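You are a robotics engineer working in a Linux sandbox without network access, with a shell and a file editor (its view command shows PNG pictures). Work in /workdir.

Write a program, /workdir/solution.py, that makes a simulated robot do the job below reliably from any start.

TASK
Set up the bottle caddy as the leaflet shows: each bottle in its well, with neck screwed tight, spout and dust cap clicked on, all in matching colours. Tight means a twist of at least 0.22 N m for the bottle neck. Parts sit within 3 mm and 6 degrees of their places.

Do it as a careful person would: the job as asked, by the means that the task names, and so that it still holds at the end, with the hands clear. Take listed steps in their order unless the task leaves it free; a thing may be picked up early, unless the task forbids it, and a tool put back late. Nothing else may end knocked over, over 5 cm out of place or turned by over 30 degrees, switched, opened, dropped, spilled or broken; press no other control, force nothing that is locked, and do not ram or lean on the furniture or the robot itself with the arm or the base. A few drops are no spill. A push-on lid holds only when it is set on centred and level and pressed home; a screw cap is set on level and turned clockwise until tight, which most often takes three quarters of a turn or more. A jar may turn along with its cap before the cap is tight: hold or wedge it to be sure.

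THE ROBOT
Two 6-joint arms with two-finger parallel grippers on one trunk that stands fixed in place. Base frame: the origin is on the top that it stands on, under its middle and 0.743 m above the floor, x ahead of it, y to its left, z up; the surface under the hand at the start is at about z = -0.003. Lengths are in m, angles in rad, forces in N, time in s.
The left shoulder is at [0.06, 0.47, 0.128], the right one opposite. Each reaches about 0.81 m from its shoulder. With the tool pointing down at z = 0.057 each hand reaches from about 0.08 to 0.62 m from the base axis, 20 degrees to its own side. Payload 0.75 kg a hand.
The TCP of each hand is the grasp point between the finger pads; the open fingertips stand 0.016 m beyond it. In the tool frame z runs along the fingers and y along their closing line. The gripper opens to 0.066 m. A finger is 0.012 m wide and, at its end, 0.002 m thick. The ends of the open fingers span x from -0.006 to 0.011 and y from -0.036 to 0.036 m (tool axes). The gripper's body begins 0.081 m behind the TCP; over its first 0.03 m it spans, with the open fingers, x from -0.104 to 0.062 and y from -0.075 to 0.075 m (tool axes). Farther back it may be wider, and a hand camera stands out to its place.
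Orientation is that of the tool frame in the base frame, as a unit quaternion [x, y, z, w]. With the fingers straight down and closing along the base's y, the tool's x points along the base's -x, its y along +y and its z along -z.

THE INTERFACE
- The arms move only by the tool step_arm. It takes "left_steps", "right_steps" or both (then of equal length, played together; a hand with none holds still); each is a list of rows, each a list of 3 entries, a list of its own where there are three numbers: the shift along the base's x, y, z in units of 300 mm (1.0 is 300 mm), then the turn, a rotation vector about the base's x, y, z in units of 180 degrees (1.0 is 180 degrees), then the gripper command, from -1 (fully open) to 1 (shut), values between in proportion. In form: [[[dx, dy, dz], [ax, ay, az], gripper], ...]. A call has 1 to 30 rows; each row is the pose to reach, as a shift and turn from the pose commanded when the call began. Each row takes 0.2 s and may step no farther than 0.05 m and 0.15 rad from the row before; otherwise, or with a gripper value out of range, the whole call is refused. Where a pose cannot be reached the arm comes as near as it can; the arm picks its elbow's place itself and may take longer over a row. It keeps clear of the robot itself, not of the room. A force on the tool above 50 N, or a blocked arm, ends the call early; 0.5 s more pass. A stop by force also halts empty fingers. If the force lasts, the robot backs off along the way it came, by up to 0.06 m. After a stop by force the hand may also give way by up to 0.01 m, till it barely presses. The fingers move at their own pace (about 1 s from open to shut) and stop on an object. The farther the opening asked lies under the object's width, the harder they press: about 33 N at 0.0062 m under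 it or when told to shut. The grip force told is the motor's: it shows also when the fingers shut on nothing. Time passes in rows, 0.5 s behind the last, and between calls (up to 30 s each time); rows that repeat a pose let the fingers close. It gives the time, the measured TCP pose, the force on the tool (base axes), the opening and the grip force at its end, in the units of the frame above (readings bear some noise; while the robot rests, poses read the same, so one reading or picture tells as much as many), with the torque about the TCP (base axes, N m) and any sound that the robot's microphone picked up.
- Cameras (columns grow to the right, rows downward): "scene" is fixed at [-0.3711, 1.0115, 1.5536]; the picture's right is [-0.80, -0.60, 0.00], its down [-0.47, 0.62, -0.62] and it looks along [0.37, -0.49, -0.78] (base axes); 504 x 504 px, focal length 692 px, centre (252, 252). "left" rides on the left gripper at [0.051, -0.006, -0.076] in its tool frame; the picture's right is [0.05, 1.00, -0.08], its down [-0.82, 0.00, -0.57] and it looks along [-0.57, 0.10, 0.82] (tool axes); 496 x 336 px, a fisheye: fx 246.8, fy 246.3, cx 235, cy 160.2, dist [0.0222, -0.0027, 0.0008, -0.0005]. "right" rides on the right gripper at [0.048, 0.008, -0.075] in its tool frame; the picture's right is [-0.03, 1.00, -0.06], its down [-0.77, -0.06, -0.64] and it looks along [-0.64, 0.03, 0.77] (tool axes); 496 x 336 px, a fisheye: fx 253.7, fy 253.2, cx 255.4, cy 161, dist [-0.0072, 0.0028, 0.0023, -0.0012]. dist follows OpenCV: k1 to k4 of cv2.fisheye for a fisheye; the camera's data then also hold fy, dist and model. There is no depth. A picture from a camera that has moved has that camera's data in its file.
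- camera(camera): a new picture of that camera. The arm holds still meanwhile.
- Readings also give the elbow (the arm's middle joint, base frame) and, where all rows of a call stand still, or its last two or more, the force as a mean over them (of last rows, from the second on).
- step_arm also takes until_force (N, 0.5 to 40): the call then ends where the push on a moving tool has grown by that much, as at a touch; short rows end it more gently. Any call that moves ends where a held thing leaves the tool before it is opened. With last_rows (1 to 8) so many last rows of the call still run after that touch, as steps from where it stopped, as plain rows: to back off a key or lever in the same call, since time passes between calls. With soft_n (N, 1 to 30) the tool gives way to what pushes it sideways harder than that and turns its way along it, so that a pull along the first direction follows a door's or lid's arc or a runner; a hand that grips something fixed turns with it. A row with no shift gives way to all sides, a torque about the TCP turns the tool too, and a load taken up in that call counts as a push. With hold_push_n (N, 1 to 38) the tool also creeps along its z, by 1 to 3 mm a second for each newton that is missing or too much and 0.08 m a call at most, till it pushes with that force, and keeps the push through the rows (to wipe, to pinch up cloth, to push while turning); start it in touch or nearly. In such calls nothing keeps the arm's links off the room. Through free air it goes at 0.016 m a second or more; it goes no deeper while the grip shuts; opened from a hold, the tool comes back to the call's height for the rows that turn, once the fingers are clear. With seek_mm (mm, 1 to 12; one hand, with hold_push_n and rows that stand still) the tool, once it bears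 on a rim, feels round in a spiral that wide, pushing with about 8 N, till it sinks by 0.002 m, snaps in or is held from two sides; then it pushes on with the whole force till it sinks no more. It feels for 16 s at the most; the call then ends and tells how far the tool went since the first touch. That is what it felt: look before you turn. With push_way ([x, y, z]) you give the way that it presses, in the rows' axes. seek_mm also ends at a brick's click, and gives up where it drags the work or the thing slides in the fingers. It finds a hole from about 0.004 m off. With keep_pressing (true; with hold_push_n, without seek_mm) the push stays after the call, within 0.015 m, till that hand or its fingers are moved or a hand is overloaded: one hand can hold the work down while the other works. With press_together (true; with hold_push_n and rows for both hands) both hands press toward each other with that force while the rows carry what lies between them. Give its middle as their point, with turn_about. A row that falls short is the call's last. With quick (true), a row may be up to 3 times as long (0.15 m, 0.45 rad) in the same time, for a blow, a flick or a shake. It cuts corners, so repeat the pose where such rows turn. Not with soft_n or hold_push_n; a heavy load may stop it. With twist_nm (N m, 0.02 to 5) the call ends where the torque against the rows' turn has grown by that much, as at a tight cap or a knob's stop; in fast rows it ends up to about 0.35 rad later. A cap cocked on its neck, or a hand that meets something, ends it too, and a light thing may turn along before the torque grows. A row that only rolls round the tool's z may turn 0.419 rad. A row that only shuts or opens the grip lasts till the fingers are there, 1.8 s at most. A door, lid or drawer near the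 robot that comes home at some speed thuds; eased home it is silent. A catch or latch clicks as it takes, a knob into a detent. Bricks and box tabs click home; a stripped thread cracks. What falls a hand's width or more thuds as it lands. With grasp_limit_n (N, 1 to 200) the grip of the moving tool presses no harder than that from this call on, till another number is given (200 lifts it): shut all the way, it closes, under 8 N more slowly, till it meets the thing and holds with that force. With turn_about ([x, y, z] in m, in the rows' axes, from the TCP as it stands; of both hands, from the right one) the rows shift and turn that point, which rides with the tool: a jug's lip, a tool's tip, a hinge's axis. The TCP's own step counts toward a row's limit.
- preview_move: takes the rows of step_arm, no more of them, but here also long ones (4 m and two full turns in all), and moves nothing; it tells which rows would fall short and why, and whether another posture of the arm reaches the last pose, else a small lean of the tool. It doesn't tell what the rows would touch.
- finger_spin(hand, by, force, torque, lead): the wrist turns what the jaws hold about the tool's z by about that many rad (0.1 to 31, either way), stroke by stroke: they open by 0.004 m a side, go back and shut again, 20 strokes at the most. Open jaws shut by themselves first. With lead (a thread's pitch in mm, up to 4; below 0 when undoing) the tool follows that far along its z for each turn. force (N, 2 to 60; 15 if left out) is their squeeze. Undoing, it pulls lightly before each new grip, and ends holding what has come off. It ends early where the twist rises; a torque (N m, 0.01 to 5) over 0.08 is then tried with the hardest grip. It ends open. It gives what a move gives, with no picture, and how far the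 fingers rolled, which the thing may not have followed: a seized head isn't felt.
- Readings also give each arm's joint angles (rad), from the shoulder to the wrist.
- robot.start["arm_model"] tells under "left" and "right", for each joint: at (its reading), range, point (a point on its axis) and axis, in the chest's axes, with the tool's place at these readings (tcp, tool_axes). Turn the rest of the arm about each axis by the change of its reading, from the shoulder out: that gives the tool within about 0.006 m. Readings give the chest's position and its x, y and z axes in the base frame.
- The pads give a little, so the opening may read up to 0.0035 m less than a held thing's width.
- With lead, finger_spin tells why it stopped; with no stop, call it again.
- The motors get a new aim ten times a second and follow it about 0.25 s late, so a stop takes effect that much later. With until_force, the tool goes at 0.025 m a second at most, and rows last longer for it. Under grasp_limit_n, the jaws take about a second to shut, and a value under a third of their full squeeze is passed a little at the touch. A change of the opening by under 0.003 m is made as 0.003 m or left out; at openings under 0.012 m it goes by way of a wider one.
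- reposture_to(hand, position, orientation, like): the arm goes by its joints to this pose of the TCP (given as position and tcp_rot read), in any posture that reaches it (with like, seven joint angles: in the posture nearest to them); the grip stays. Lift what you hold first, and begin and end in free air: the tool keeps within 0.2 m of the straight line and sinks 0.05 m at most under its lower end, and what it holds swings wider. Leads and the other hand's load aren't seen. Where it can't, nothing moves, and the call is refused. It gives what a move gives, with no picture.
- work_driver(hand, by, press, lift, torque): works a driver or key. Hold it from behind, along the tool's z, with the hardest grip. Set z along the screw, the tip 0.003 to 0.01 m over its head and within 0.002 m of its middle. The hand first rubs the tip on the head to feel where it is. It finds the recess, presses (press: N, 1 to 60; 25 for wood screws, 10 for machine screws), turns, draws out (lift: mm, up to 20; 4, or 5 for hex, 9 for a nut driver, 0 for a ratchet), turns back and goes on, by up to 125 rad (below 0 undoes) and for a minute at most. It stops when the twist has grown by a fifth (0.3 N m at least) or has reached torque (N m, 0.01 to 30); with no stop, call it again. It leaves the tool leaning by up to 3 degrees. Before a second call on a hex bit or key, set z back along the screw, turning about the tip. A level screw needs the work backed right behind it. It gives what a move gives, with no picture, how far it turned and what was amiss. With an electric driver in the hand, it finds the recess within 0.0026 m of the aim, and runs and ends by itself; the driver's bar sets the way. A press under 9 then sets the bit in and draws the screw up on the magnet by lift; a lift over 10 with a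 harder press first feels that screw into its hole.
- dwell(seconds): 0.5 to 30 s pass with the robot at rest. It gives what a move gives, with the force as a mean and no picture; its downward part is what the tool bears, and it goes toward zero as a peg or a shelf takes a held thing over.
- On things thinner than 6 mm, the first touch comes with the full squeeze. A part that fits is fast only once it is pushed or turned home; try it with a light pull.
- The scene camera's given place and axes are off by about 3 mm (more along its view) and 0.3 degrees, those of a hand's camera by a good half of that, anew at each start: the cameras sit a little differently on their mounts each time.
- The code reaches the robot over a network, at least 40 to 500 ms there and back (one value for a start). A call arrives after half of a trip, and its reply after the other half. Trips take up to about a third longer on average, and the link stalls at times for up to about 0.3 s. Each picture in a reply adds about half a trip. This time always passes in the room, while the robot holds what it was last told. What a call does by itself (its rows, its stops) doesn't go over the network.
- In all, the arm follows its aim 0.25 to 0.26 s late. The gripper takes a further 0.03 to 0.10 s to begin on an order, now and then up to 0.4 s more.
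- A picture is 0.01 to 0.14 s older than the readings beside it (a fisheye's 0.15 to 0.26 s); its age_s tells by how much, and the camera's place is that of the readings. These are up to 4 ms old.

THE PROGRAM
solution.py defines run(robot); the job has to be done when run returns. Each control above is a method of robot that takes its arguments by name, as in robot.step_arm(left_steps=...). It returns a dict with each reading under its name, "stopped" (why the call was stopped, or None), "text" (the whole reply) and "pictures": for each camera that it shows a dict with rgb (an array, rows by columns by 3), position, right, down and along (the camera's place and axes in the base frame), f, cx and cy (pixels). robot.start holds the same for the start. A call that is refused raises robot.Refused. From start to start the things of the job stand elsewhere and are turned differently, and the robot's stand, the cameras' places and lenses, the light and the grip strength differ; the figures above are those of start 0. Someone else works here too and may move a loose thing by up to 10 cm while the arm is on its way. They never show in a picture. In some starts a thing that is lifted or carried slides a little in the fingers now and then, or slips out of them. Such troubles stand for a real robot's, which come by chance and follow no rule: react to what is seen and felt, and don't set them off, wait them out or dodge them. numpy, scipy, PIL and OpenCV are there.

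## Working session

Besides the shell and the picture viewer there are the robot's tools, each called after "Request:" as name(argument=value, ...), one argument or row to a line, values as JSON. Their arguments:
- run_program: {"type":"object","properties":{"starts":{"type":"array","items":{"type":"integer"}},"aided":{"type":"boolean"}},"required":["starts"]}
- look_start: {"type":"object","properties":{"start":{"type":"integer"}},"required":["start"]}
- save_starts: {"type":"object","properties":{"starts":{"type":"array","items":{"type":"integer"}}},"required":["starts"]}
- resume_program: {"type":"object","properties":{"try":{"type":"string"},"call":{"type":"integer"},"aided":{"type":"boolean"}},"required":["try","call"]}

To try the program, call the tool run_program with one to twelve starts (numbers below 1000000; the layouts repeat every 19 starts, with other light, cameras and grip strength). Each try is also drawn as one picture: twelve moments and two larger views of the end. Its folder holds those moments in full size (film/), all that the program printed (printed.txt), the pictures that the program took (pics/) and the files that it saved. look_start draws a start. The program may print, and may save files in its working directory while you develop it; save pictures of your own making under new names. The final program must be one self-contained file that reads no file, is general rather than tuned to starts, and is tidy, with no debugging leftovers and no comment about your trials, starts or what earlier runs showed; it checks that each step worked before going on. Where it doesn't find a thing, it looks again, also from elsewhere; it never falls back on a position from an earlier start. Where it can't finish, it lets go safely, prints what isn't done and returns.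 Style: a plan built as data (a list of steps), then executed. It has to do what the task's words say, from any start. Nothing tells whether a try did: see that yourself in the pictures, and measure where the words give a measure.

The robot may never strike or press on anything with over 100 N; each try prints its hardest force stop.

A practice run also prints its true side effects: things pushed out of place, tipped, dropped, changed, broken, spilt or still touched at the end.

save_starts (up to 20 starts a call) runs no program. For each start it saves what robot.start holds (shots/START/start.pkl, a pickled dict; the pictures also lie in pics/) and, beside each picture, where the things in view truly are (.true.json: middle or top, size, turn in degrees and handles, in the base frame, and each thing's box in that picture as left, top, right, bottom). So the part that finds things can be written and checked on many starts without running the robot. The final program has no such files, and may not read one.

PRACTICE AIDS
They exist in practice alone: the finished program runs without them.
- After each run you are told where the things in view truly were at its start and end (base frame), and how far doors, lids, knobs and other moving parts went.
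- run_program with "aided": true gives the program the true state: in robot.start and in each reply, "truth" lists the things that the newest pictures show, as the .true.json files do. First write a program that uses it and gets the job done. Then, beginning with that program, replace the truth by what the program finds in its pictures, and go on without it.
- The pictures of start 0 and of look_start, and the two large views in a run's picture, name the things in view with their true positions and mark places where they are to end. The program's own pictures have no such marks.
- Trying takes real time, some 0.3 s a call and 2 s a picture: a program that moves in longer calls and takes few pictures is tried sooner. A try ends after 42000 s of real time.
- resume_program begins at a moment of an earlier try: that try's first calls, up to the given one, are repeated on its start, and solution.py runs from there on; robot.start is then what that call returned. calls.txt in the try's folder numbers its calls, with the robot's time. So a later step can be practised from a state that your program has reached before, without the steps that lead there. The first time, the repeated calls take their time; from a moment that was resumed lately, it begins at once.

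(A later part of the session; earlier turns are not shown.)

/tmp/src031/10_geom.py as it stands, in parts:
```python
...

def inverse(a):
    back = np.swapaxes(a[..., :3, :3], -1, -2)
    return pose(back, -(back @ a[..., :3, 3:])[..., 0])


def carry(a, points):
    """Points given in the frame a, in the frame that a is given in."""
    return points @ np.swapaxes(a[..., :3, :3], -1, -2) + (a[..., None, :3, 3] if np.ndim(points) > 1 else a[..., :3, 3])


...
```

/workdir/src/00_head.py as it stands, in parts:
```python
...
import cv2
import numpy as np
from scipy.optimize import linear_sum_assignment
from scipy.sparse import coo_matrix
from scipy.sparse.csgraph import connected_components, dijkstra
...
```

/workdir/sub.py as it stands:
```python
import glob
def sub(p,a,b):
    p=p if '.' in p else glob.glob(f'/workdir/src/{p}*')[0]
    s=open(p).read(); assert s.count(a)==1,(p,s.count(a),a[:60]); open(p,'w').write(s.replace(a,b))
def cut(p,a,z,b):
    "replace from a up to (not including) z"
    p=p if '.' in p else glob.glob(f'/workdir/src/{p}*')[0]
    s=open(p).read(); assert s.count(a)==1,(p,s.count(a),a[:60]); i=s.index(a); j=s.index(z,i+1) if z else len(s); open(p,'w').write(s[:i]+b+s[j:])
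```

```bash
cd /workdir; free -m; ps aux --sort=-%cpu | head -5; ls -la /tmp/dry2*.txt; (time timeout 300 ./py exp/dry.py 22) 2>&1 | tail
```

```text
               total        used        free      shared  buff/cache   available
Mem:            3987         237        3851          13          45        3750
Swap:              0           0           0
USER       PID %CPU %MEM    VSZ   RSS TTY      STAT START   TIME COMMAND
root         1  0.3  0.3  67268 14072 ?        S<Ll Jan04   2:44 /process_api --firecracker-init --addr 0.0.0.0:2024 --max-ws-buffer-size 32768 --block-local-connections --log-vsock-port 5002 --control-vsock-port 5001 --listen-vsock-port 2024 --tcp-readiness-only --auth-required
root      9088  0.0  0.0      0     0 ?        I    10:09   0:00 [kworker/1:1-virtio_vsock]
root      7572  0.0  0.0      0     0 ?        I    07:10   0:02 [kworker/0:0-events]
-rw-r--r-- 1 agent agent 61337 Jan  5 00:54 /tmp/dry2.txt
-rw-r--r-- 1 agent agent 69949 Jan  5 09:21 /tmp/dry20.txt
-rw-r--r-- 1 agent agent 87754 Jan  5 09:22 /tmp/dry21.txt
-rw-r--r-- 1 agent agent 84880 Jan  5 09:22 /tmp/dry22.txt
-rw-r--r-- 1 agent agent 84463 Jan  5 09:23 /tmp/dry26.txt
-rw-r--r-- 1 agent agent 87711 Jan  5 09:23 /tmp/dry27.txt
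    return a[..., :3, 3] - b[..., :3, 3], Rotation.from_matrix(spin).as_rotvec()
                                          ~~~~~~~~~~~~~~~~~~~~^^^^^^
  File "scipy/spatial/transform/_rotation.pyx", line 1143, in scipy.spatial.transform._rotation.Rotation.from_matrix
ValueError: Non-positive determinant (left-handed or null coordinate frame) in rotation matrix 0: [[ 0. -0. -0.]
 [-0.  0.  0.]
 [-0.  0.  0.]].

real	2m17.750s
user	2m12.977s
sys	0m4.756s
```

```bash
cd /workdir && tail -5 /tmp/dry22.txt; grep -c "pushed?" /tmp/dry22.txt; grep -c STEP /tmp/dry22.txt
```

```text
[729] caddy [ 0.178  0.165 -0.005] [0. 0. 0.] 0.9 0.9
[730]         glide 17 [ 0. -0.  0.] [-0. -0.  0.  0. -0. -0.]
[731]         glide 14 [ 0. -0.  0.] [-0. -0.  0.  0. -0. -0.]
[732]         glide 11 [-0.  0.  0.] [ 0. -0.  0.  0. -0. -0.]
[732] relocate yellow neck [0.9, 0.9] [ 0.261  -0.1271  0.1271] [ 0.261  -0.1271  0.1271] [ 0.0014 -0.0008  1.    ] ['', '', '']0
43
```

```bash
cd /workdir && cat src/45_sight.py; grep -n "inverse(" src/*.py | grep -v "^src/10"
```

```text
# ---------------------------------------------------------------- fitting shapes to pictures

# Hue and its leeway in degrees, and the saturations between which a colour begins to count.
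TINTS = {"green": (108, 30, 0.15, 0.5), "orange": (27, 11, 0.35, 0.85), "red": (-5, 14, 0.25, 0.65),
         "yellow": (47, 11, 0.35, 0.85), "copper": (14, 16, 0.35, 0.75), "walnut": (18, 14, 0.1, 0.35),
         "beech": (26, 9, 0.2, 0.6), "white": (0, 999, 0.4, 0.05)}
Edges = namedtuple("Edges", "view points pixels normals coloured")


def likeness(rgb, colour):
    """From 0 to 1, how much these white-balanced pixels look like the colour."""
    hue, leeway, pale, vivid = TINTS[colour]
    hsv = cv2.cvtColor(rgb.astype(np.float32).reshape(1, -1, 3), cv2.COLOR_RGB2HSV).reshape(rgb.shape)
    off = np.abs((hsv[..., 0] - hue + 180) % 360 - 180) / leeway
    return np.exp(-off ** 3) * ((hsv[..., 1] - pale) / (vivid - pale)).clip(0, 1) * ((hsv[..., 2] - 15) / 30).clip(0, 1)


def outline(thing, view, others):
    """The edges of the thing that the view should show. Normals point away from the coloured side."""
    shape, eye = thing.shape, thing.local(view.eye)
    lines = shape.edges(eye)
    crease = np.arange(len(lines))[::-1] < shape.creases
    seen = entry(shape.planes, eye, unit(lines[:, :3] - eye), -0.4 * MM).min(0) > length(lines[:, :3] - eye)
    points, ways, crease = lines[seen, :3], lines[seen, 3:], crease[seen]
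    aside = unit(np.cross(points - eye, ways)) * MM

    def beside(offset):
        """0 for nothing, 1 for a plain and 2 for a coloured piece, so many mm to the side of each point."""
        hit = entry(shape.planes, eye, unit(points + offset * aside - eye))
        return np.isfinite(hit.min(0)) * (1 + shape.coloured[hit.argmin(0)])

    behind, ahead = beside(-0.45), beside(0.45)
    aside[ahead > behind] *= -1
    coloured = (behind == 2) != (ahead == 2)
    keep = np.where(coloured, beside(-2.5 * length(eye) / view.focal[0] / MM) == 2, (behind != ahead) | crease)
    keep[keep] = view.sees(thing.world(points[keep]), others)
    cells = np.column_stack([unit(points - eye) * length(eye - Z * shape.height / 2) // (0.6 * shape.step), coloured, crease])
    keep = np.flatnonzero(keep)[np.unique(cells[keep], axis=0, return_index=True)[1]]  # lines behind each other count once
    for other in (other for other in others if other.colour == thing.colour and other.shape.coloured.any()):
        coloured &= np.isinf(other.entry(view.eye, unit(thing.world(points) - view.eye), MM)[other.shape.coloured]).all(0)
    pixels, along, out = [view.project(thing.world((points + step)[keep])) for step in (0, ways * 1e-4, aside)]
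    normals = unit(along - pixels)[:, ::-1] * [1, -1]
    normals *= np.sign(dot(normals, out - pixels))[:, None]
    return Edges(view, points[keep], pixels, normals, coloured[keep])


def feel(edges, colour, reach):
    """How many pixels along each normal the picture's edge lies, and from 0 to 1 how distinct it is."""
    steps = np.arange(-int(2 * reach) - 4, int(2 * reach) + 5) / 2
    line = edges.pixels[:, None] + steps[:, None] * edges.normals[:, None]
    along = edges.normals[:, None, ::-1] * [0.7, -0.7]
    strip = edges.view.colours(np.array([line - along, line + along])).mean(0)
    change = length(strip[:, 5:-1] + strip[:, 4:-2] - strip[:, 2:-4] - strip[:, 1:-5]) / (strip.mean((1, 2))[:, None] + 30)
    like = likeness(strip, colour)
    strength = np.where(edges.coloured[:, None], 2.6 * np.sqrt(change * (like[:, :-6] - like[:, 6:]).clip(0)), 1.6 * change)
    peak = (change[:, 1:-1] >= change[:, :-2]) & (change[:, 1:-1] > change[:, 2:])
    strength = strength[:, 1:-1] * peak
    rows, best = np.arange(len(strip)), (strength * (1 - 0.6 * (steps[4:-4] / reach) ** 2)).argmax(1)
    before, at, after = [change[rows, best + k] for k in range(3)]
    fine = ((after - before) / (4 * at - 2 * before - 2 * after + 1e-9)).clip(-0.5, 0.5)
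    return steps[4 + best] + fine / 2, strength[rows, best].clip(0, 1)


def fit(thing, views, others, spread, reaches=(8, 4, 2, 1), axes=np.eye(3)):
    """Moves the thing till its edges meet those in the pictures, looking so many mm far in each round.

    spread is how sure its pose is: mm along and degrees about the axes, then percent of its size.
    Returns the moved thing and the share of its outline that the pictures confirm.
    """
    pivot, x, score = pose(axes, thing.centre), np.zeros(7), 0.0
    spread, hung = np.multiply(spread, [MM] * 3 + [DEG] * 3 + [0.01]) + 1e-7, inverse(pivot) @ thing.pose

    def moved(x):
        return Thing(thing.kind, thing.colour, nudged(pivot, x[:6]) @ hung, thing.size * (1 + x[6]), thing.shape)

    def misses(x):
        guess = moved(x)
        return np.concatenate([(dot(e.view.project(guess.world(e.points)) - e.pixels, e.normals) - offset)
                               for e, offset, _ in felt])[:, None]

    for reach in reaches:
        outlines = [e for e in (outline(moved(x), view, others) for view in views) if len(e.points) > 4]
        if not outlines:
            return thing, 0.0
        spans = [max(2.0, reach * MM * e.view.focal[0] / length(thing.centre - e.view.eye)) for e in outlines]
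        felt = [(e, *feel(e, thing.colour, span)) for e, span in zip(outlines, spans)]
        strength = np.concatenate([s for _, _, s in felt])
        x = solve(misses, x, spread, np.mean(spans) * np.array([1.0, 0.45]), 0.6 * np.mean(spans) / (strength[:, None] + 1e-3))
    coloured = np.concatenate([e.coloured for e in outlines]) + 0.3
    return moved(x), (coloured * strength / (1 + (misses(x)[:, 0] / 1.1) ** 4)).sum() / (coloured.sum() + 8)


def best_of(matches):
    return max(matches, key=lambda match: match[1])


def leading(matches, count):
    return [thing for thing, _ in sorted(matches, key=lambda match: -match[1])[:count]]
src/15_shapes.py:142:        return carry(inverse(self.pose), points) / self.size
src/20_arm.py:59:        self.told_mount = inverse(self.read_pose()) @ camera_pose(link.reading["pictures"][side])
src/30_view.py:27:        self.reading = arm.joints_for(shift(arm.footing) @ camera_pose(picture) @ inverse(arm.told_mount))
src/40_calib.py:37:    for expected, way in zip(view.pixels(carry(inverse(arm.told_mount), tips)), inward):
src/40_calib.py:41:    step = solve(lambda x: view.pixels(carry(inverse(shift(x) @ arm.told_mount), tips)) - corners,
src/40_calib.py:43:    note("tips", (step / MM).round(1), (view.pixels(carry(inverse(shift(step) @ arm.told_mount), tips)) - corners).ravel().round(1))
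src/45_sight.py:71:    spread, hung = np.multiply(spread, [MM] * 3 + [DEG] * 3 + [0.01]) + 1e-7, inverse(pivot) @ thing.pose
src/55_parts.py:119:        swings = pivot @ turn(Y, np.arange(-4, 5) * 6 * MM / part.reach) @ inverse(pivot)
src/57_room.py:71:    low, high = np.percentile(carry(inverse(place), points[points[:, 2] > CLUTTER.height]), [0.5, 99.5], axis=0)
src/57_room.py:191:            thing.pose = place @ inverse(self.caddy.pose) @ thing.pose
src/65_grips.py:67:        tools = np.asarray(places)[:, None, None] @ self.spins @ inverse(holds)[:, None]
src/65_grips.py:77:        return Choice(costs.min(), arm, places[place], self.spins[spin] @ inverse(holds[hold]), self.opening(holds[hold]))
src/65_grips.py:95:            roll = arm.joints_for(seat[0] @ self.spins @ inverse(self.holds)[:, None])[..., 5]
src/70_handling.py:55:        grip, hold = CARRYING[part.kind], inverse(choice.tool)
src/70_handling.py:65:        move, spin = gap(inverse(arm.pose) @ part.pose @ choice.tool, np.eye(4))
src/70_handling.py:82:        view.hold = arm.hold = inverse(view.tool) @ part.pose
src/70_handling.py:93:            aside = carry(inverse(arm.pose), part.centre)[1]
src/70_handling.py:104:        self.come_over(arm, shift(Z * 0.03) @ place @ inverse(arm.hold))
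src/70_handling.py:105:        self.reach(arm, shift(Z * 0.03) @ place @ inverse(arm.hold))
src/70_handling.py:108:        arm.line(shift(Z * 0.007) @ place @ inverse(arm.hold))
src/70_handling.py:109:        arm.lower(shift(-Z * 0.003) @ place @ inverse(arm.hold))
src/70_handling.py:129:        offset, depth, loose = inverse(base.pose) @ place, SEATS[part.kind].depth * MM * part.size, SEATS[part.kind].loose * MM
src/70_handling.py:135:            arm.settle(shift(Z * (depth + height)) @ seat @ inverse(arm.hold), arm.hold[:3, 3])
src/70_handling.py:139:            arm.lower(shift(Z * height) @ seat @ inverse(hold))
src/70_handling.py:146:                arm.line(shift(Z * (depth + 0.025)) @ seat @ inverse(hold))
src/80_job.py:41:        seat = self.refit(base, views, others, IN_CADDY, (6, 3, 1)) @ inverse(base.pose) @ self.room.seat(part)
src/80_job.py:61:            arm.glide(arm.joints_for(tool @ inverse(choice.tool) @ screw @ choice.tool), free=False, **options)
src/80_job.py:71:            note("      stroke", turned(), arc, arm.twist, arm.width / MM, ((arm.pose @ inverse(choice.tool) - part.pose)[:3, 3] / MM).round(1))
```

```bash
cd /workdir && cat > /tmp/e.py <<'EOF'
from sub import *
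cut('10','def inverse(a):','def carry(a, points):','')
sub('00','import numpy as np\n','import numpy as np\nfrom numpy.linalg import inv as inverse\n')
EOF
PYTHONPATH=. python3 /tmp/e.py && sed -n 36,52p src/10_geom.py && python3 build.py && (timeout 550 ./py exp/dry.py 22 2>&1 | tail -20 & timeout 550 ./py exp/dry.py 20 2>&1 | tail -20; wait)
```

```text
def frame(z, y, position):
    """The pose whose z axis is z and whose y axis is as near to y as can be."""
    z, y = np.broadcast_arrays(unit(z), y)
    x = unit(np.cross(y, z))
    return pose(np.stack([x, np.cross(z, x), z], -1), position)


def carry(a, points):
    """Points given in the frame a, in the frame that a is given in."""
    return points @ np.swapaxes(a[..., :3, :3], -1, -2) + (a[..., None, :3, 3] if np.ndim(points) > 1 else a[..., :3, 3])


def nudged(a, step):
    """The pose a, shifted and turned along its own axes by a 6-vector."""
    return a @ shift(step[..., :3]) @ turn(step[..., 3:])
2003 lines
20 undone 0 sim 1866 cpu 45 calls 664 pics 330 takes 23
tighten green neck: the green neck does not sit right
tighten orange neck: the orange neck does not sit right
tighten red neck: the red neck does not sit right
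tighten yellow neck: the yellow neck does not sit right
22 undone 0 sim 2180 cpu 56 calls 779 pics 400 takes 25
```

Request:
run_program(
  starts=[34,35,36,37,39,41,49],
  aided=true,
)

```text
start 34: the program ran to its end; ended at 4844 s after 2277 calls; force stops 0; side effects: none; picture: runs/032_start34/film.png
truly, at the start (base frame, m): lime bottle middle [0.331, 0.542, 0.045], turned -96.0 degrees; orange bottle middle [0.345, 0.371, 0.045], turned -165.0 degrees; hibiscus bottle middle [0.419, 0.3, 0.045], turned 169.0 degrees; agave bottle middle [0.114, 0.002, 0.045], turned 162.0 degrees; copper jigger middle [0.607, 0.338, 0.035], turned 9.0 degrees; bottle neck middle [0.274, -0.501, 0.017], turned -65.0 degrees; pour spout middle [0.499, -0.328, 0.006], turned 146.0 degrees; dust cap middle [0.185, 0.16, 0.002], turned 121.0 degrees; bottle neck middle [0.374, -0.15, 0.017], turned -45.0 degrees; pour spout middle [0.221, -0.03, 0.006], turned -25.0 degrees; dust cap middle [0.155, 0.331, 0.002], turned 150.0 degrees; bottle neck middle [0.555, -0.246, 0.017], turned -64.0 degrees; pour spout middle [0.47, -0.434, 0.006], turned 106.0 degrees; bottle neck middle [0.034, -0.116, 0.017], turned -64.0 degrees; pour spout middle [0.131, -0.293, 0.006], turned -154.0 degrees; dust cap middle [0.204, 0.039, 0.003], turned -172.0 degrees
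truly, at the end (base frame, m): lime bottle middle [0.309, 0.145, 0.061], turned 177.0 degrees; orange bottle middle [0.306, 0.074, 0.061], turned 177.0 degrees; hibiscus bottle middle [0.301, 0.001, 0.061], turned 87.0 degrees; agave bottle middle [0.296, -0.071, 0.061], turned -93.0 degrees; copper jigger middle [0.292, -0.138, 0.052], turned -32.0 degrees; bottle neck middle [0.309, 0.145, 0.121], turned 14.0 degrees; dust cap middle [0.309, 0.145, 0.17], turned -176.0 degrees; bottle neck middle [0.306, 0.074, 0.121], turned 111.0 degrees; pour spout middle [0.306, 0.074, 0.157], turned 167.0 degrees; dust cap middle [0.306, 0.074, 0.17], turned -176.0 degrees; bottle neck middle [0.301, 0.001, 0.121], turned 131.0 degrees; dust cap middle [0.301, 0.0, 0.171], turned 172.0 degrees; bottle neck middle [0.296, -0.071, 0.121], turned -161.0 degrees; pour spout middle [0.296, -0.071, 0.157], turned -86.0 degrees; dust cap middle [0.296, -0.071, 0.17], turned -175.0 degrees; parts holder middle [0.366, -0.347, 0.006], turned -120.0 degrees
clear yellow cap: the yellow cap lies the other way round
click red cap: the red cap did not click
insert red cap: the red cap is nowhere to be seen
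insert red cap: the red cap is nowhere to be seen
insert red cap: the red cap is nowhere to be seen
insert red cap: the red cap is nowhere to be seen
insert red cap: the red cap is nowhere to be seen
insert red cap: the red cap is nowhere to be seen
insert red cap: the red cap is nowhere to be seen
Not done: insert red cap, click red cap

start 35: the program ran to its end; ended at 2457 s after 1517 calls; force stops 0; side effects: none; picture: runs/032_start35/film.png
truly, at the start (base frame, m): lime bottle middle [0.42, -0.143, 0.05], turned -20.0 degrees; orange bottle middle [0.458, 0.398, 0.05], turned -90.0 degrees; hibiscus bottle middle [0.573, 0.285, 0.05], turned 6.0 degrees; agave bottle middle [0.417, -0.015, 0.05], turned -131.0 degrees; copper jigger middle [0.145, 0.076, 0.04], turned -125.0 degrees; bottle neck middle [0.184, -0.034, 0.02], turned -67.0 degrees; pour spout middle [0.212, -0.218, 0.008], turned -111.0 degrees; dust cap middle [0.195, 0.232, 0.004], turned 97.0 degrees; bottle neck middle [0.614, -0.365, 0.02], turned 85.0 degrees; pour spout middle [0.156, -0.231, 0.009], turned 12.0 degrees; dust cap middle [0.234, 0.45, 0.004], turned 114.0 degrees; bottle neck middle [0.517, -0.381, 0.02], turned -121.0 degrees; pour spout middle [0.348, -0.265, 0.009], turned -33.0 degrees; dust cap middle [0.363, 0.406, 0.019], turned 162.0 degrees; bottle neck middle [0.256, -0.3, 0.02], turned 154.0 degrees; pour spout middle [0.227, -0.39, 0.008], turned -49.0 degrees
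truly, at the end (base frame, m): lime bottle middle [0.324, 0.131, 0.068], turned -6.0 degrees; orange bottle middle [0.316, 0.054, 0.068], turned 174.0 degrees; hibiscus bottle middle [0.309, -0.024, 0.068], turned 84.0 degrees; agave bottle middle [0.301, -0.102, 0.068], turned -96.0 degrees; copper jigger middle [0.295, -0.175, 0.058], turned -101.0 degrees; bottle neck middle [0.324, 0.131, 0.133], turned -29.0 degrees; pour spout middle [0.324, 0.131, 0.171], turned -149.0 degrees; dust cap middle [0.324, 0.131, 0.185], turned 78.0 degrees; bottle neck middle [0.316, 0.054, 0.133], turned 14.0 degrees; pour spout middle [0.316, 0.054, 0.171], turned -164.0 degrees; dust cap middle [0.316, 0.054, 0.185], turned -148.0 degrees; bottle neck middle [0.309, -0.024, 0.133], turned 13.0 degrees; pour spout middle [0.309, -0.024, 0.171], turned -73.0 degrees; dust cap middle [0.309, -0.024, 0.185], turned -148.0 degrees; bottle neck middle [0.301, -0.102, 0.133], turned 66.0 degrees; pour spout middle [0.301, -0.102, 0.171], turned -148.0 degrees
insert red neck: the red neck is not where it should be
insert yellow neck: the yellow neck is not where it should be
tighten red neck: the red bottle is not where it should be
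insert green cap: the left arm did not get there: stopped in row 7 (left hand): the held thing left the tool; the commanded pose is now the measured one
insert green cap: the green cap lies the other way round
The caddy is set up.

start 36: the program ran to its end; ended at 2059 s after 1437 calls; force stops 0; side effects: none; picture: runs/032_start36/film.png
truly, at the start (base frame, m): lime bottle middle [0.13, -0.036, 0.05], turned 77.0 degrees; orange bottle middle [0.431, 0.488, 0.05], turned -35.0 degrees; hibiscus bottle middle [0.383, 0.124, 0.05], turned 166.0 degrees; agave bottle middle [0.394, 0.234, 0.05], turned 57.0 degrees; copper jigger middle [0.342, 0.507, 0.039], turned -170.0 degrees; bottle neck middle [0.16, -0.301, 0.019], turned 41.0 degrees; pour spout middle [0.247, -0.187, 0.008], turned -72.0 degrees; dust cap middle [0.181, 0.096, 0.003], turned -129.0 degrees; bottle neck middle [0.386, -0.466, 0.019], turned -176.0 degrees; pour spout middle [0.496, -0.292, 0.022], turned -63.0 degrees; dust cap middle [0.135, 0.31, 0.003], turned 143.0 degrees; bottle neck middle [0.312, -0.313, 0.019], turned 1.0 degrees; pour spout middle [0.441, -0.373, 0.008], turned 105.0 degrees; dust cap middle [0.287, 0.309, 0.003], turned 153.0 degrees; bottle neck middle [0.563, -0.193, 0.019], turned -59.0 degrees; pour spout middle [0.43, -0.002, 0.008], turned -155.0 degrees
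truly, at the end (base frame, m): lime bottle middle [0.278, 0.2, 0.068], turned -84.0 degrees; orange bottle middle [0.287, 0.121, 0.068], turned -84.0 degrees; hibiscus bottle middle [0.295, 0.042, 0.068], turned 96.0 degrees; agave bottle middle [0.305, -0.037, 0.068], turned 96.0 degrees; copper jigger middle [0.312, -0.11, 0.058], turned -102.0 degrees; bottle neck middle [0.278, 0.2, 0.134], turned 28.0 degrees; pour spout middle [0.278, 0.2, 0.173], turned -144.0 degrees; dust cap middle [0.278, 0.2, 0.188], turned -121.0 degrees; bottle neck middle [0.287, 0.121, 0.134], turned 166.0 degrees; pour spout middle [0.287, 0.121, 0.173], turned -162.0 degrees; dust cap middle [0.287, 0.121, 0.188], turned 156.0 degrees; bottle neck middle [0.295, 0.042, 0.134], turned 175.0 degrees; pour spout middle [0.295, 0.042, 0.173], turned -164.0 degrees; dust cap middle [0.295, 0.042, 0.188], turned 148.0 degrees; bottle neck middle [0.305, -0.037, 0.134], turned -120.0 degrees; pour spout middle [0.305, -0.037, 0.173], turned -90.0 degrees
insert orange neck: the orange neck is not where it should be
insert red cap: the left arm did not get there: stopped in row 5 (left hand): the held thing left the tool; the commanded pose is now the measured one
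The caddy is set up.

start 37: the program ran to its end; ended at 4020 s after 2306 calls; force stops 0; side effects: none; picture: runs/032_start37/film.png
truly, at the start (base frame, m): lime bottle middle [0.178, 0.255, 0.054], turned -160.0 degrees; orange bottle middle [0.43, 0.182, 0.054], turned 57.0 degrees; hibiscus bottle middle [0.571, 0.357, 0.054], turned -151.0 degrees; agave bottle middle [0.422, 0.03, 0.054], turned 160.0 degrees; copper jigger middle [0.459, 0.253, 0.043], turned -15.0 degrees; bottle neck middle [0.255, -0.429, 0.023], turned -59.0 degrees; pour spout middle [0.42, -0.19, 0.012], turned 113.0 degrees; dust cap middle [0.337, 0.351, 0.008], turned 101.0 degrees; bottle neck middle [-0.001, -0.209, 0.023], turned -161.0 degrees; pour spout middle [0.317, -0.312, 0.012], turned -15.0 degrees; dust cap middle [0.431, 0.364, 0.008], turned -178.0 degrees; bottle neck middle [0.136, -0.201, 0.023], turned 37.0 degrees; pour spout middle [0.264, -0.279, 0.012], turned -103.0 degrees; dust cap middle [0.19, 0.179, 0.008], turned 95.0 degrees; bottle neck middle [0.508, -0.469, 0.023], turned -38.0 degrees; pour spout middle [0.533, -0.339, 0.012], turned -35.0 degrees
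truly, at the end (base frame, m): orange bottle middle [0.327, 0.036, 0.072], turned 83.0 degrees; hibiscus bottle middle [0.32, -0.041, 0.073], turned 174.0 degrees; agave bottle middle [0.312, -0.108, 0.084], turned 174.0 degrees; copper jigger middle [0.305, -0.195, 0.062], turned 130.0 degrees; bottle neck middle [0.335, 0.115, 0.138], turned -71.0 degrees; pour spout middle [0.335, 0.115, 0.176], turned -172.0 degrees; dust cap middle [0.335, 0.115, 0.191], turned -174.0 degrees; bottle neck middle [0.327, 0.036, 0.138], turned -31.0 degrees; pour spout middle [0.327, 0.036, 0.176], turned -164.0 degrees; dust cap middle [0.327, 0.036, 0.191], turned 168.0 degrees; bottle neck middle [0.322, -0.04, 0.139], turned 17.0 degrees; pour spout middle [0.322, -0.039, 0.177], turned 15.0 degrees; dust cap middle [0.323, -0.039, 0.191], turned 138.0 degrees; bottle neck middle [0.316, -0.082, 0.155], turned 123.0 degrees; pour spout middle [0.533, -0.339, 0.012], turned -35.0 degrees; dust cap middle [0.172, -0.086, 0.008], turned 108.0 degrees
insert yellow bottle: the left arm did not get there: stopped in row 8 (left hand): the held thing left the tool; the commanded pose is now the measured one
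insert yellow bottle: the walnut caddy is not where it should be
insert green neck: the green neck is not where it should be
tighten orange neck: the orange neck does not sit right
insert yellow neck: the yellow bottle is not where it should be
insert yellow neck: the yellow neck is nowhere to be seen
insert yellow neck: the yellow neck is nowhere to be seen
insert yellow neck: the yellow neck is nowhere to be seen
insert yellow neck: the yellow neck is nowhere to be seen
insert yellow neck: the yellow neck is nowhere to be seen
insert yellow neck: the yellow neck is nowhere to be seen
insert yellow neck: the yellow neck is nowhere to be seen
insert red spout: the red bottle is not where it should be
insert red spout: the red bottle is not where it should be
Not done: insert yellow neck, tighten yellow neck, insert yellow spout, click yellow spout, insert yellow cap, click yellow cap

start 39: the program ran to its end; ended at 4050 s after 2157 calls; force stops 0; side effects: none; picture: runs/032_start39/film.png
truly, at the start (base frame, m): lime bottle middle [0.463, 0.365, 0.047], turned -28.0 degrees; orange bottle middle [0.244, 0.237, 0.047], turned -88.0 degrees; hibiscus bottle middle [0.46, 0.147, 0.047], turned -166.0 degrees; agave bottle middle [0.409, 0.063, 0.047], turned 81.0 degrees; copper jigger middle [0.177, 0.031, 0.037], turned -11.0 degrees; bottle neck middle [0.54, -0.392, 0.019], turned 142.0 degrees; pour spout middle [0.337, -0.531, 0.008], turned 174.0 degrees; bottle neck middle [0.186, -0.434, 0.019], turned 110.0 degrees; pour spout middle [0.431, -0.183, 0.008], turned 9.0 degrees; dust cap middle [0.534, 0.453, 0.004], turned 165.0 degrees; bottle neck middle [0.137, -0.089, 0.019], turned 19.0 degrees; pour spout middle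 [0.292, -0.483, 0.008], turned 24.0 degrees; dust cap middle [0.596, 0.358, 0.004], turned 75.0 degrees; bottle neck middle [0.187, -0.202, 0.019], turned -73.0 degrees; pour spout middle [0.379, -0.338, 0.021], turned 162.0 degrees; dust cap middle [0.346, 0.431, 0.004], turned 153.0 degrees
truly, at the end (base frame, m): lime bottle middle [0.318, 0.117, 0.064], turned -96.0 degrees; orange bottle middle [0.31, 0.045, 0.064], turned 174.0 degrees; hibiscus bottle middle [0.303, -0.028, 0.064], turned 174.0 degrees; agave bottle middle [0.296, -0.1, 0.064], turned -6.0 degrees; copper jigger middle [0.288, -0.167, 0.054], turned 33.0 degrees; bottle neck middle [0.318, 0.117, 0.124], turned 44.0 degrees; pour spout middle [0.318, 0.117, 0.16], turned -134.0 degrees; dust cap middle [0.318, 0.117, 0.173], turned 33.0 degrees; bottle neck middle [0.31, 0.045, 0.124], turned -75.0 degrees; pour spout middle [0.31, 0.045, 0.16], turned -178.0 degrees; dust cap middle [0.31, 0.045, 0.173], turned -149.0 degrees; bottle neck middle [0.303, -0.028, 0.124], turned -88.0 degrees; pour spout middle [0.303, -0.028, 0.16], turned -31.0 degrees; dust cap middle [0.303, -0.028, 0.173], turned 151.0 degrees; bottle neck middle [0.296, -0.1, 0.124], turned 81.0 degrees; pour spout middle [0.296, -0.1, 0.16], turned -46.0 degrees
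insert orange neck: the orange neck is not where it should be
insert orange cap: the left arm did not get there: stopped in row 7 (left hand): the held thing left the tool; the commanded pose is now the measured one
click yellow cap: the yellow cap is not where it should be
insert yellow cap: the yellow cap is nowhere to be seen
insert yellow cap: the yellow cap is nowhere to be seen
insert yellow cap: the yellow cap is nowhere to be seen
insert yellow cap: the yellow cap is nowhere to be seen
insert yellow cap: the yellow cap is nowhere to be seen
insert yellow cap: the yellow cap is nowhere to be seen
insert yellow cap: the yellow cap is nowhere to be seen
Not done: insert yellow cap, click yellow cap

start 41: the program ran to its end; ended at 2200 s after 1586 calls; force stops 0; side effects: none; picture: runs/032_start41/film.png
truly, at the start (base frame, m): lime bottle middle [0.419, -0.154, 0.046], turned -87.0 degrees; orange bottle middle [0.369, 0.056, 0.046], turned 171.0 degrees; hibiscus bottle middle [0.558, 0.252, 0.046], turned 107.0 degrees; agave bottle middle [0.404, 0.168, 0.046], turned 0.0 degrees; copper jigger middle [0.33, 0.275, 0.036], turned -166.0 degrees; bottle neck middle [0.462, -0.314, 0.015], turned 109.0 degrees; pour spout middle [0.222, -0.521, 0.004], turned -54.0 degrees; dust cap middle [0.084, 0.153, 0.013], turned 72.0 degrees; bottle neck middle [0.247, -0.432, 0.015], turned -91.0 degrees; pour spout middle [0.257, -0.345, 0.004], turned -69.0 degrees; dust cap middle [0.254, 0.329, -0.001], turned 107.0 degrees; bottle neck middle [0.175, -0.307, 0.015], turned 60.0 degrees; pour spout middle [0.334, -0.474, 0.018], turned 148.0 degrees; dust cap middle [0.209, 0.354, -0.001], turned 170.0 degrees; bottle neck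 middle [0.022, -0.26, 0.015], turned 126.0 degrees; pour spout middle [0.404, -0.065, 0.004], turned -131.0 degrees
truly, at the end (base frame, m): lime bottle middle [0.286, 0.114, 0.065], turned -95.0 degrees; orange bottle middle [0.28, 0.034, 0.065], turned 85.0 degrees; hibiscus bottle middle [0.274, -0.046, 0.065], turned 85.0 degrees; agave bottle middle [0.267, -0.127, 0.065], turned -5.0 degrees; copper jigger middle [0.26, -0.202, 0.054], turned -110.0 degrees; bottle neck middle [0.286, 0.114, 0.132], turned 46.0 degrees; pour spout middle [0.286, 0.114, 0.172], turned -72.0 degrees; dust cap middle [0.286, 0.114, 0.186], turned 22.0 degrees; bottle neck middle [0.28, 0.034, 0.132], turned 42.0 degrees; pour spout middle [0.28, 0.034, 0.172], turned -30.0 degrees; dust cap middle [0.28, 0.034, 0.186], turned -162.0 degrees; bottle neck middle [0.274, -0.046, 0.132], turned 61.0 degrees; pour spout middle [0.274, -0.046, 0.172], turned -43.0 degrees; dust cap middle [0.274, -0.046, 0.186], turned 174.0 degrees; bottle neck middle [0.267, -0.127, 0.132], turned 170.0 degrees; pour spout middle [0.267, -0.127, 0.172], turned -27.0 degrees
insert green neck: the green neck is not where it should be
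The caddy is set up.

start 49: the program ran to its end; ended at 2102 s after 1471 calls; force stops 0; side effects: none; picture: runs/032_start49/film.png
truly, at the start (base frame, m): lime bottle middle [0.353, 0.315, 0.05], turned -75.0 degrees; orange bottle middle [0.308, 0.409, 0.05], turned 73.0 degrees; hibiscus bottle middle [0.436, 0.143, 0.05], turned 117.0 degrees; agave bottle middle [0.635, 0.354, 0.05], turned 97.0 degrees; copper jigger middle [0.061, -0.32, 0.04], turned 81.0 degrees; bottle neck middle [0.555, -0.28, 0.02], turned -168.0 degrees; pour spout middle [0.501, -0.395, 0.009], turned -86.0 degrees; dust cap middle [0.147, 0.242, 0.005], turned -148.0 degrees; bottle neck middle [0.355, -0.318, 0.02], turned 64.0 degrees; pour spout middle [0.442, -0.153, 0.01], turned -130.0 degrees; dust cap middle [0.451, 0.26, 0.005], turned 103.0 degrees; bottle neck middle [0.026, -0.109, 0.02], turned 128.0 degrees; pour spout middle [0.456, -0.494, 0.009], turned -25.0 degrees; dust cap middle [0.29, 0.325, 0.005], turned 114.0 degrees; bottle neck middle [0.276, -0.332, 0.02], turned 5.0 degrees; pour spout middle [0.437, 0.031, 0.01], turned -66.0 degrees
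truly, at the end (base frame, m): lime bottle middle [0.332, 0.126, 0.067], turned -98.0 degrees; orange bottle middle [0.321, 0.051, 0.067], turned -98.0 degrees; hibiscus bottle middle [0.31, -0.024, 0.067], turned -8.0 degrees; agave bottle middle [0.299, -0.099, 0.067], turned -8.0 degrees; copper jigger middle [0.29, -0.169, 0.057], turned -140.0 degrees; bottle neck middle [0.332, 0.126, 0.13], turned -38.0 degrees; pour spout middle [0.332, 0.126, 0.167], turned 175.0 degrees; dust cap middle [0.332, 0.126, 0.181], turned -153.0 degrees; bottle neck middle [0.321, 0.051, 0.13], turned -105.0 degrees; pour spout middle [0.321, 0.051, 0.167], turned -30.0 degrees; dust cap middle [0.321, 0.051, 0.181], turned -165.0 degrees; bottle neck middle [0.31, -0.024, 0.13], turned -61.0 degrees; pour spout middle [0.31, -0.024, 0.167], turned -160.0 degrees; dust cap middle [0.31, -0.024, 0.181], turned 135.0 degrees; bottle neck middle [0.299, -0.099, 0.13], turned -25.0 degrees; pour spout middle [0.299, -0.099, 0.167], turned 156.0 degrees
The caddy is set up.
```

```bash
cd /workdir && for n in 34 37 39; do echo == $n; grep "SETBACK\|robot:" runs/032_start$n/notes.txt | cut -c1-200; done; cat nt.sh
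```

```text
== 34
[103] SETBACK clear yellow cap the yellow cap lies the other way round
[472]    robot: step_arm ['stopped in row 8 (left hand): the torque grew by the amount asked; the commanded pose is now the measured one']
[563]    robot: step_arm ['stopped in row 6 (left hand): the torque grew by the amount asked; the commanded pose is now the measured one']
[665]    robot: step_arm ['stopped in row 7 (right hand): the torque grew by the amount asked; the commanded pose is now the measured one']
[756]    robot: step_arm ['stopped in row 7 (right hand): the torque grew by the amount asked; the commanded pose is now the measured one']
[838]    robot: step_arm ['heard: snap']
[941]    robot: step_arm ['heard: snap']
[1021]    robot: step_arm ['heard: snap']
[1093]    robot: step_arm ['heard: snap']
[1195]    robot: step_arm ['heard: snap']
[1303]    robot: step_arm ['heard: snap']
[1390] SETBACK click red cap the red cap did not click
[1475]    robot: step_arm ['heard: snap']
[1547] SETBACK insert red cap the red cap is nowhere to be seen
[1689] SETBACK insert red cap the red cap is nowhere to be seen
[1763] SETBACK insert red cap the red cap is nowhere to be seen
[1837] SETBACK insert red cap the red cap is nowhere to be seen
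[1979] SETBACK insert red cap the red cap is nowhere to be seen
[2053] SETBACK insert red cap the red cap is nowhere to be seen
[2127] SETBACK insert red cap the red cap is nowhere to be seen
== 37
[233]    robot: step_arm ['heard: thud', 'stopped in row 8 (left hand): the held thing left the tool; the commanded pose is now the measured one']
[234] SETBACK insert yellow bottle the left arm did not get there: stopped in row 8 (left hand): the held thing left the tool; the commanded pose is now the measured one
[333] SETBACK insert yellow bottle the walnut caddy is not where it should be
[468] SETBACK insert green neck the green neck is not where it should be
[560]    robot: step_arm ['stopped in row 14 (left hand): the torque grew by the amount asked; the commanded pose is now the measured one']
[570] SETBACK tighten orange neck the orange neck does not sit right
[668]    robot: step_arm ['stopped in row 15 (right hand): the torque grew by the amount asked; the commanded pose is now the measured one']
[721] SETBACK insert yellow neck the yellow bottle is not where it should be
[845]    robot: step_arm ['stopped in row 21 (left hand): the torque grew by the amount asked; the commanded pose is now the measured one']
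[872]    robot: step_arm ['stopped in row 3 (left hand): the torque grew by the amount asked; the commanded pose is now the measured one']
[947] SETBACK insert yellow neck the yellow neck is nowhere to be seen
[1089] SETBACK insert yellow neck the yellow neck is nowhere to be seen
[1163] SETBACK insert yellow neck the yellow neck is nowhere to be seen
[1237] SETBACK insert yellow neck the yellow neck is nowhere to be seen
[1379] SETBACK insert yellow neck the yellow neck is nowhere to be seen
[1453] SETBACK insert yellow neck the yellow neck is nowhere to be seen
[1527] SETBACK insert yellow neck the yellow neck is nowhere to be seen
[1666]    robot: step_arm ['heard: snap']
[1749]    robot: step_arm ['heard: snap']
[1773] SETBACK insert red spout the red bottle is not where it should be
[1821] SETBACK insert red spout the red bottle is not where it should be
[1987]    robot: step_arm ['heard: snap']
[2056]    robot: step_arm ['heard: snap']
[2143]    robot: step_arm ['heard: snap']
[2225]    robot: step_arm ['heard: snap']
== 39
[372]    robot: step_arm ['stopped in row 6 (left hand): the torque grew by the amount asked; the commanded pose is now the measured one']
[407] SETBACK insert orange neck the orange neck is not where it should be
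[494]    robot: step_arm ['stopped in row 5 (right hand): the torque grew by the amount asked; the commanded pose is now the measured one']
[576]    robot: step_arm ['stopped in row 5 (right hand): the torque grew by the amount asked; the commanded pose is now the measured one']
[659]    robot: step_arm ['stopped in row 6 (left hand): the torque grew by the amount asked; the commanded pose is now the measured one']
[781]    robot: step_arm ['heard: snap']
[857]    robot: step_arm ['heard: snap']
[937]    robot: step_arm ['heard: snap']
[1008]    robot: step_arm ['heard: snap']
[1082]    robot: step_arm ['heard: snap']
[1124]    robot: step_arm ['stopped in row 7 (left hand): the held thing left the tool; the commanded pose is now the measured one']
[1125] SETBACK insert orange cap the left arm did not get there: stopped in row 7 (left hand): the held thing left the tool; the commanded pose is now the measured one
[1237]    robot: step_arm ['heard: snap']
[1304] SETBACK click yellow cap the yellow cap is not where it should be
[1381]    robot: step_arm ['heard: snap']
[1453] SETBACK insert yellow cap the yellow cap is nowhere to be seen
[1595] SETBACK insert yellow cap the yellow cap is nowhere to be seen
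[1669] SETBACK insert yellow cap the yellow cap is nowhere to be seen
[1743] SETBACK insert yellow cap the yellow cap is nowhere to be seen
[1885] SETBACK insert yellow cap the yellow cap is nowhere to be seen
[1959] SETBACK insert yellow cap the yellow cap is nowhere to be seen
[2033] SETBACK insert yellow cap the yellow cap is nowhere to be seen
# nt.sh RUN from to [exclude]
awk -v a=$2 -v b=$3 '{n=substr($1,2)+0} n>=a && n<=b' runs/$1/notes.txt | grep -v "${4:-glide}" | sed 's/  */ /g; s/\[ /[/g; s/ \]/]/g' | cut -c1-260
```

```bash
cd /workdir && sh nt.sh 032_start34 1335 1402 "glide\|^\[[0-9]*\]        red cap"; echo; sh nt.sh 032_start39 1268 1315 "glide\|^\[[0-9]*\]        yellow cap"
```

```text
[1335] lower 10.58 [0.4 0.2 12.] [0.3 -1.7 3.1]
[1336] lower 6.577 [0.5 -0.1 7.4] [-0.1 -0.9 3.3]
[1337] lower 2.577 [0.4 0.3 3.5] [-0.3 -2.2 2.2]
[1338] lower -0.9602 [0.5 0.5 0.3] [0.2 -0.9 3.2]
[1339] hold red cap 0.8 [-0.1 0. -0.3] [0. -0.5 0.] #301
[1340] in 12.98 [0. 0.4 12.7] 0.5719 ([('bottle', [300, 1, 61], 0), ('neck', [300, 1, 121], 0), ('spout', [300, 1, 157], 0), ('cap', [300, 2, 184], 1)], array([303.5, 0.7, 183.3]))
[1341] lower 9.616 [0.4 0.7 11.5] [0.2 -1.7 2.]
[1342] lower 5.616 [0.4 0.3 7.1] [0.3 -1.2 1.7]
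[1343] lower 1.616 [0.4 0.8 2.1] [-0.2 -1.7 2.1]
[1344] lower -0.4744 [0.4 0.7 1.6] [-0.2 -1.9 3.9]
[1345] lower -2.474 [0.5 0.3 1.3] [0.6 -0.6 5.1]
[1346] lower -4.474 [0.6 -0.1 0.] [0.3 -2.4 3.9]
[1347] slid? 0.6749 0.703 0.8015
[1347] hold red cap 0.67 [1.7 0.2 -0.2] [0. -1.1 0.1] #302
[1348] in -1.6 [-0. -0.3 0.] 1.332 ([('bottle', [300, 2, 61], 0), ('neck', [300, 2, 121], 0), ('spout', [300, 2, 157], 0), ('cap', [300, 2, 171], 0)], array([303.8, -0.2, 170.2]))
[1350] released 0.8614 1.342 [0. 0.6 0.3]
[1352] refit red bottle 1 0.76 [1. -0.8 -0.5] [0. -0. -0.6] #303
[1353] seated 0.83 [-0.1 -0.3 1.1] 0.7104 #304 ([('bottle', [300, 2, 61], 0), ('neck', [300, 2, 121], 0), ('spout', [300, 2, 157], 0), ('cap', [300, 2, 171], 0)], array([303.8, -0.2, 170.2]))
[1353] pushed? 0.392 0.3981
[1353] caddy 0.39 [-3.4 -0. 0.] -2.608
[1353] STEP click red cap checkpoint 1353
[1353] choice red cap [1.8, 1.8] left -7
[1356] caddy 0.61 [4.8 -1. -0.] -3.99
[1358] refit red cap 1 0.65 [-5.6 1.8 0.7] [-0. 0. 0.1] #305
[1361] settle 2 [-0.3 0.2 1.3]
[1362] refit red cap 2 0.76 [-0.3 -0.5 -1.4] [0. 0. 0.1] #306
[1364] settle 1 [0.1 0.3 -0.]
[1365] refit red cap 2 0.77 [-0.2 0.7 0.9] [-0. 0. 0.4] #307
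[1366] lower -0.01963 [-0.3 -0.2 1.] [5.8 -9.5 2.3]
[1367] lower -2.02 [-0.6 0.2 -2.3] [8.1 -14.4 5.5]
[1369] push [0. -0.9 0.1] [3.4 -7.3 4.]
[1370] push [0.3 -0.9 -1.] [5.4 -10.4 8.3]
[1371] push [-0.1 0.3 -1.5] [5.3 -10.7 9.9]
[1372] push [-0.2 0.6 -1.6] [0.9 -2.2 6.8]
[1373] push [-0.2 1.4 -1.5] [-4.5 7.6 5.5]
[1374] push [0.6 0.3 -2.1] [-5. 8.5 7.7]
[1375] push [0.9 -0.7 -1.7] [3.2 -5.5 18.6]
[1376] push [0.8 0. -1.8] [2.9 -3.8 20.2]
[1377] push [0.5 0.5 -2.2] [-2.8 6.9 15.1]
[1378] push [0.7 0.1 -2.4] [3. -5. 24.2]
[1379] push [0.4 1.2 -2.4] [-4.2 8.8 18.3]
[1380] push [0. 0.7 -2.4] [-4. 8.7 20.8]
[1381] push [-0. -0.1 -2.3] [-3. 5.8 25.5]
[1382] push [-0.1 -0.5 -2.4] [-3.4 8.9 25.4]
[1383] push [-0.3 -1.2 -2.3] [0.9 1.1 32.9]
[1384] push [-0.6 -0.8 -2.4] [-1.3 4.5 31.9]
[1385] push [-0.3 -0.5 -2.4] [-1.9 5.4 32.8]
[1386] push [-0.3 -0.4 -2.4] [2.4 -2.6 41.5]
[1390] clicked ([('bottle', [301, 1, 61], 0), ('neck', [301, 1, 121], 0), ('spout', [301, 1, 157], 0), ('cap', [301, 0, 171], 0)], array([302. , 0.9, 170.8]))
[1390] SETBACK click red cap the red cap did not click
[1401] relocate red cap [0.0, 0.0, 0.0] [0.302 0.0009 0.1708] [0.302 0.0009 0.1708] [0.0028 0.0004 1.] ['#308', '#309', '#310']
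[1401] STEP insert yellow cap checkpoint 1401
[1401] choice yellow cap [2.3, 18.5] left 52

[1271] settle 2 [0.4 -0.3 1.8]
[1272] hold yellow cap 0.78 [-0.1 0. 0.2] [-0. -0.1 -0.1] #296
[1272] refit yellow bottle 1 0.63 [-0. 0.1 -0.1] [-0. 0. -0.] #297
[1276] settle 2 [0.7 0.8 1.]
[1277] lower 14.68 [-0.5 0.3 14.] [-0.1 -1.4 2.9]
[1278] lower 10.68 [0.3 1. 10.9] [-0.3 -1.2 3.4]
[1279] lower 6.684 [0.6 1. 6.9] [0.8 -2.5 2.7]
[1280] lower 2.684 [0.3 1.6 4.] [-1.2 -1.4 2.7]
[1281] lower -1.316 [0.4 1.1 -1.1] [0.8 -1.8 2.9]
[1282] hold yellow cap 0.69 [0.1 0.1 -0.4] [-0.1 -0.4 -0.3] #298
[1283] in 13.08 [0.2 1. 12.1] 0.6804 ([('bottle', [296, -100, 64], 0), ('neck', [296, -99, 124], 0), ('spout', [296, -99, 160], 0)], array([290.9, -95.6, 185.3]))
[1284] lower 9.368 [0.8 1.5 9.7] [-0.5 -0.5 2.4]
[1285] lower 5.368 [0.5 0.8 5.9] [-0.9 -1.5 3.6]
[1286] lower 1.368 [0.3 0.5 2.] [-0.9 -2. 3.8]
[1287] lower -0.6659 [0.5 0.2 1.5] [-0.4 -1.9 3.7]
[1288] lower -2.666 [0.6 0.3 1.4] [-1.4 -2.1 5.4]
[1289] lower -4.666 [0.5 0.1 1.4] [-0.8 -2.3 6.2]
[1290] lower -6.666 [0.6 -0.2 1.4] [-1. -1.2 6.6]
[1291] hold yellow cap 0.71 [0.2 -0. -0.8] [-0. -1.3 -0.1] #299
[1292] in -1.6 [-0.3 0.2 0.4] 1.15 ([('bottle', [296, -100, 64], 0), ('neck', [296, -100, 124], 0), ('spout', [296, -100, 160], 0)], array([290.6, -96.5, 173.7]))
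[1294] released 0.8108 1.995 [0.4 -1.6 0.2]
[1296] refit yellow bottle 1 0.76 [0.3 -3.3 -0.3] [0. -0. 0.7] #300
[1297] seated 0.82 [1.6 -1.9 -1.1] 0.8644 #301 ([('bottle', [296, -100, 64], 0), ('neck', [296, -100, 124], 0), ('spout', [296, -100, 160], 0)], array([290.6, -96.5, 173.7]))
[1297] caddy 0.47 [2.1 -1.9 -0.] -6.26
[1297] STEP click yellow cap checkpoint 1297
[1297] choice yellow cap [6.9, 0.4] right 0
[1302] caddy 0.66 [-2. -1.3 0.] -5.838
[1304] refit yellow cap 1 0.14 [1.1 -0.2 -0.1] [-0. 0. -0.] #302
[1304] SETBACK click yellow cap the yellow cap is not where it should be
[1311] relocate yellow cap [0.0, 0.0, 0.0] [0.2912 -0.1001 0.1714] [0.2912 -0.1001 0.1714] [0.0037 0.0014 1.] ['#303', '#304', '#305']
[1311] STEP insert orange cap checkpoint 1311
[1311] choice orange cap [6.0, inf] left 45
```

```bash
cd /workdir && cat exp/sn.py; ./py exp/sn.py 032_start34 300 311 "." ; cp v/a.png v/b.png; ./py exp/sn.py 032_start39 298 306 "."
```

```text
from dv import *
import re
run,lo,hi=sys.argv[1],int(sys.argv[2]),int(sys.argv[3]); pat=sys.argv[4] if len(sys.argv)>4 else ''
ids=[int(x) for l in open(f'runs/{run}/notes.txt') if l.startswith('[') and lo<=int(l[1:l.index(']')])<=hi and re.search(pat,l) for x in re.findall(r'#(\d+)',l)]
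save('a',grid(snaps(run,ids[:15]),5))
```

```bash
cd /workdir && ./py exp/sn.py 032_start34 1339 1402 "." ; cp v/a.png v/b.png; ./py exp/sn.py 032_start39 1272 1312 "."
```

```text
(no output)
```

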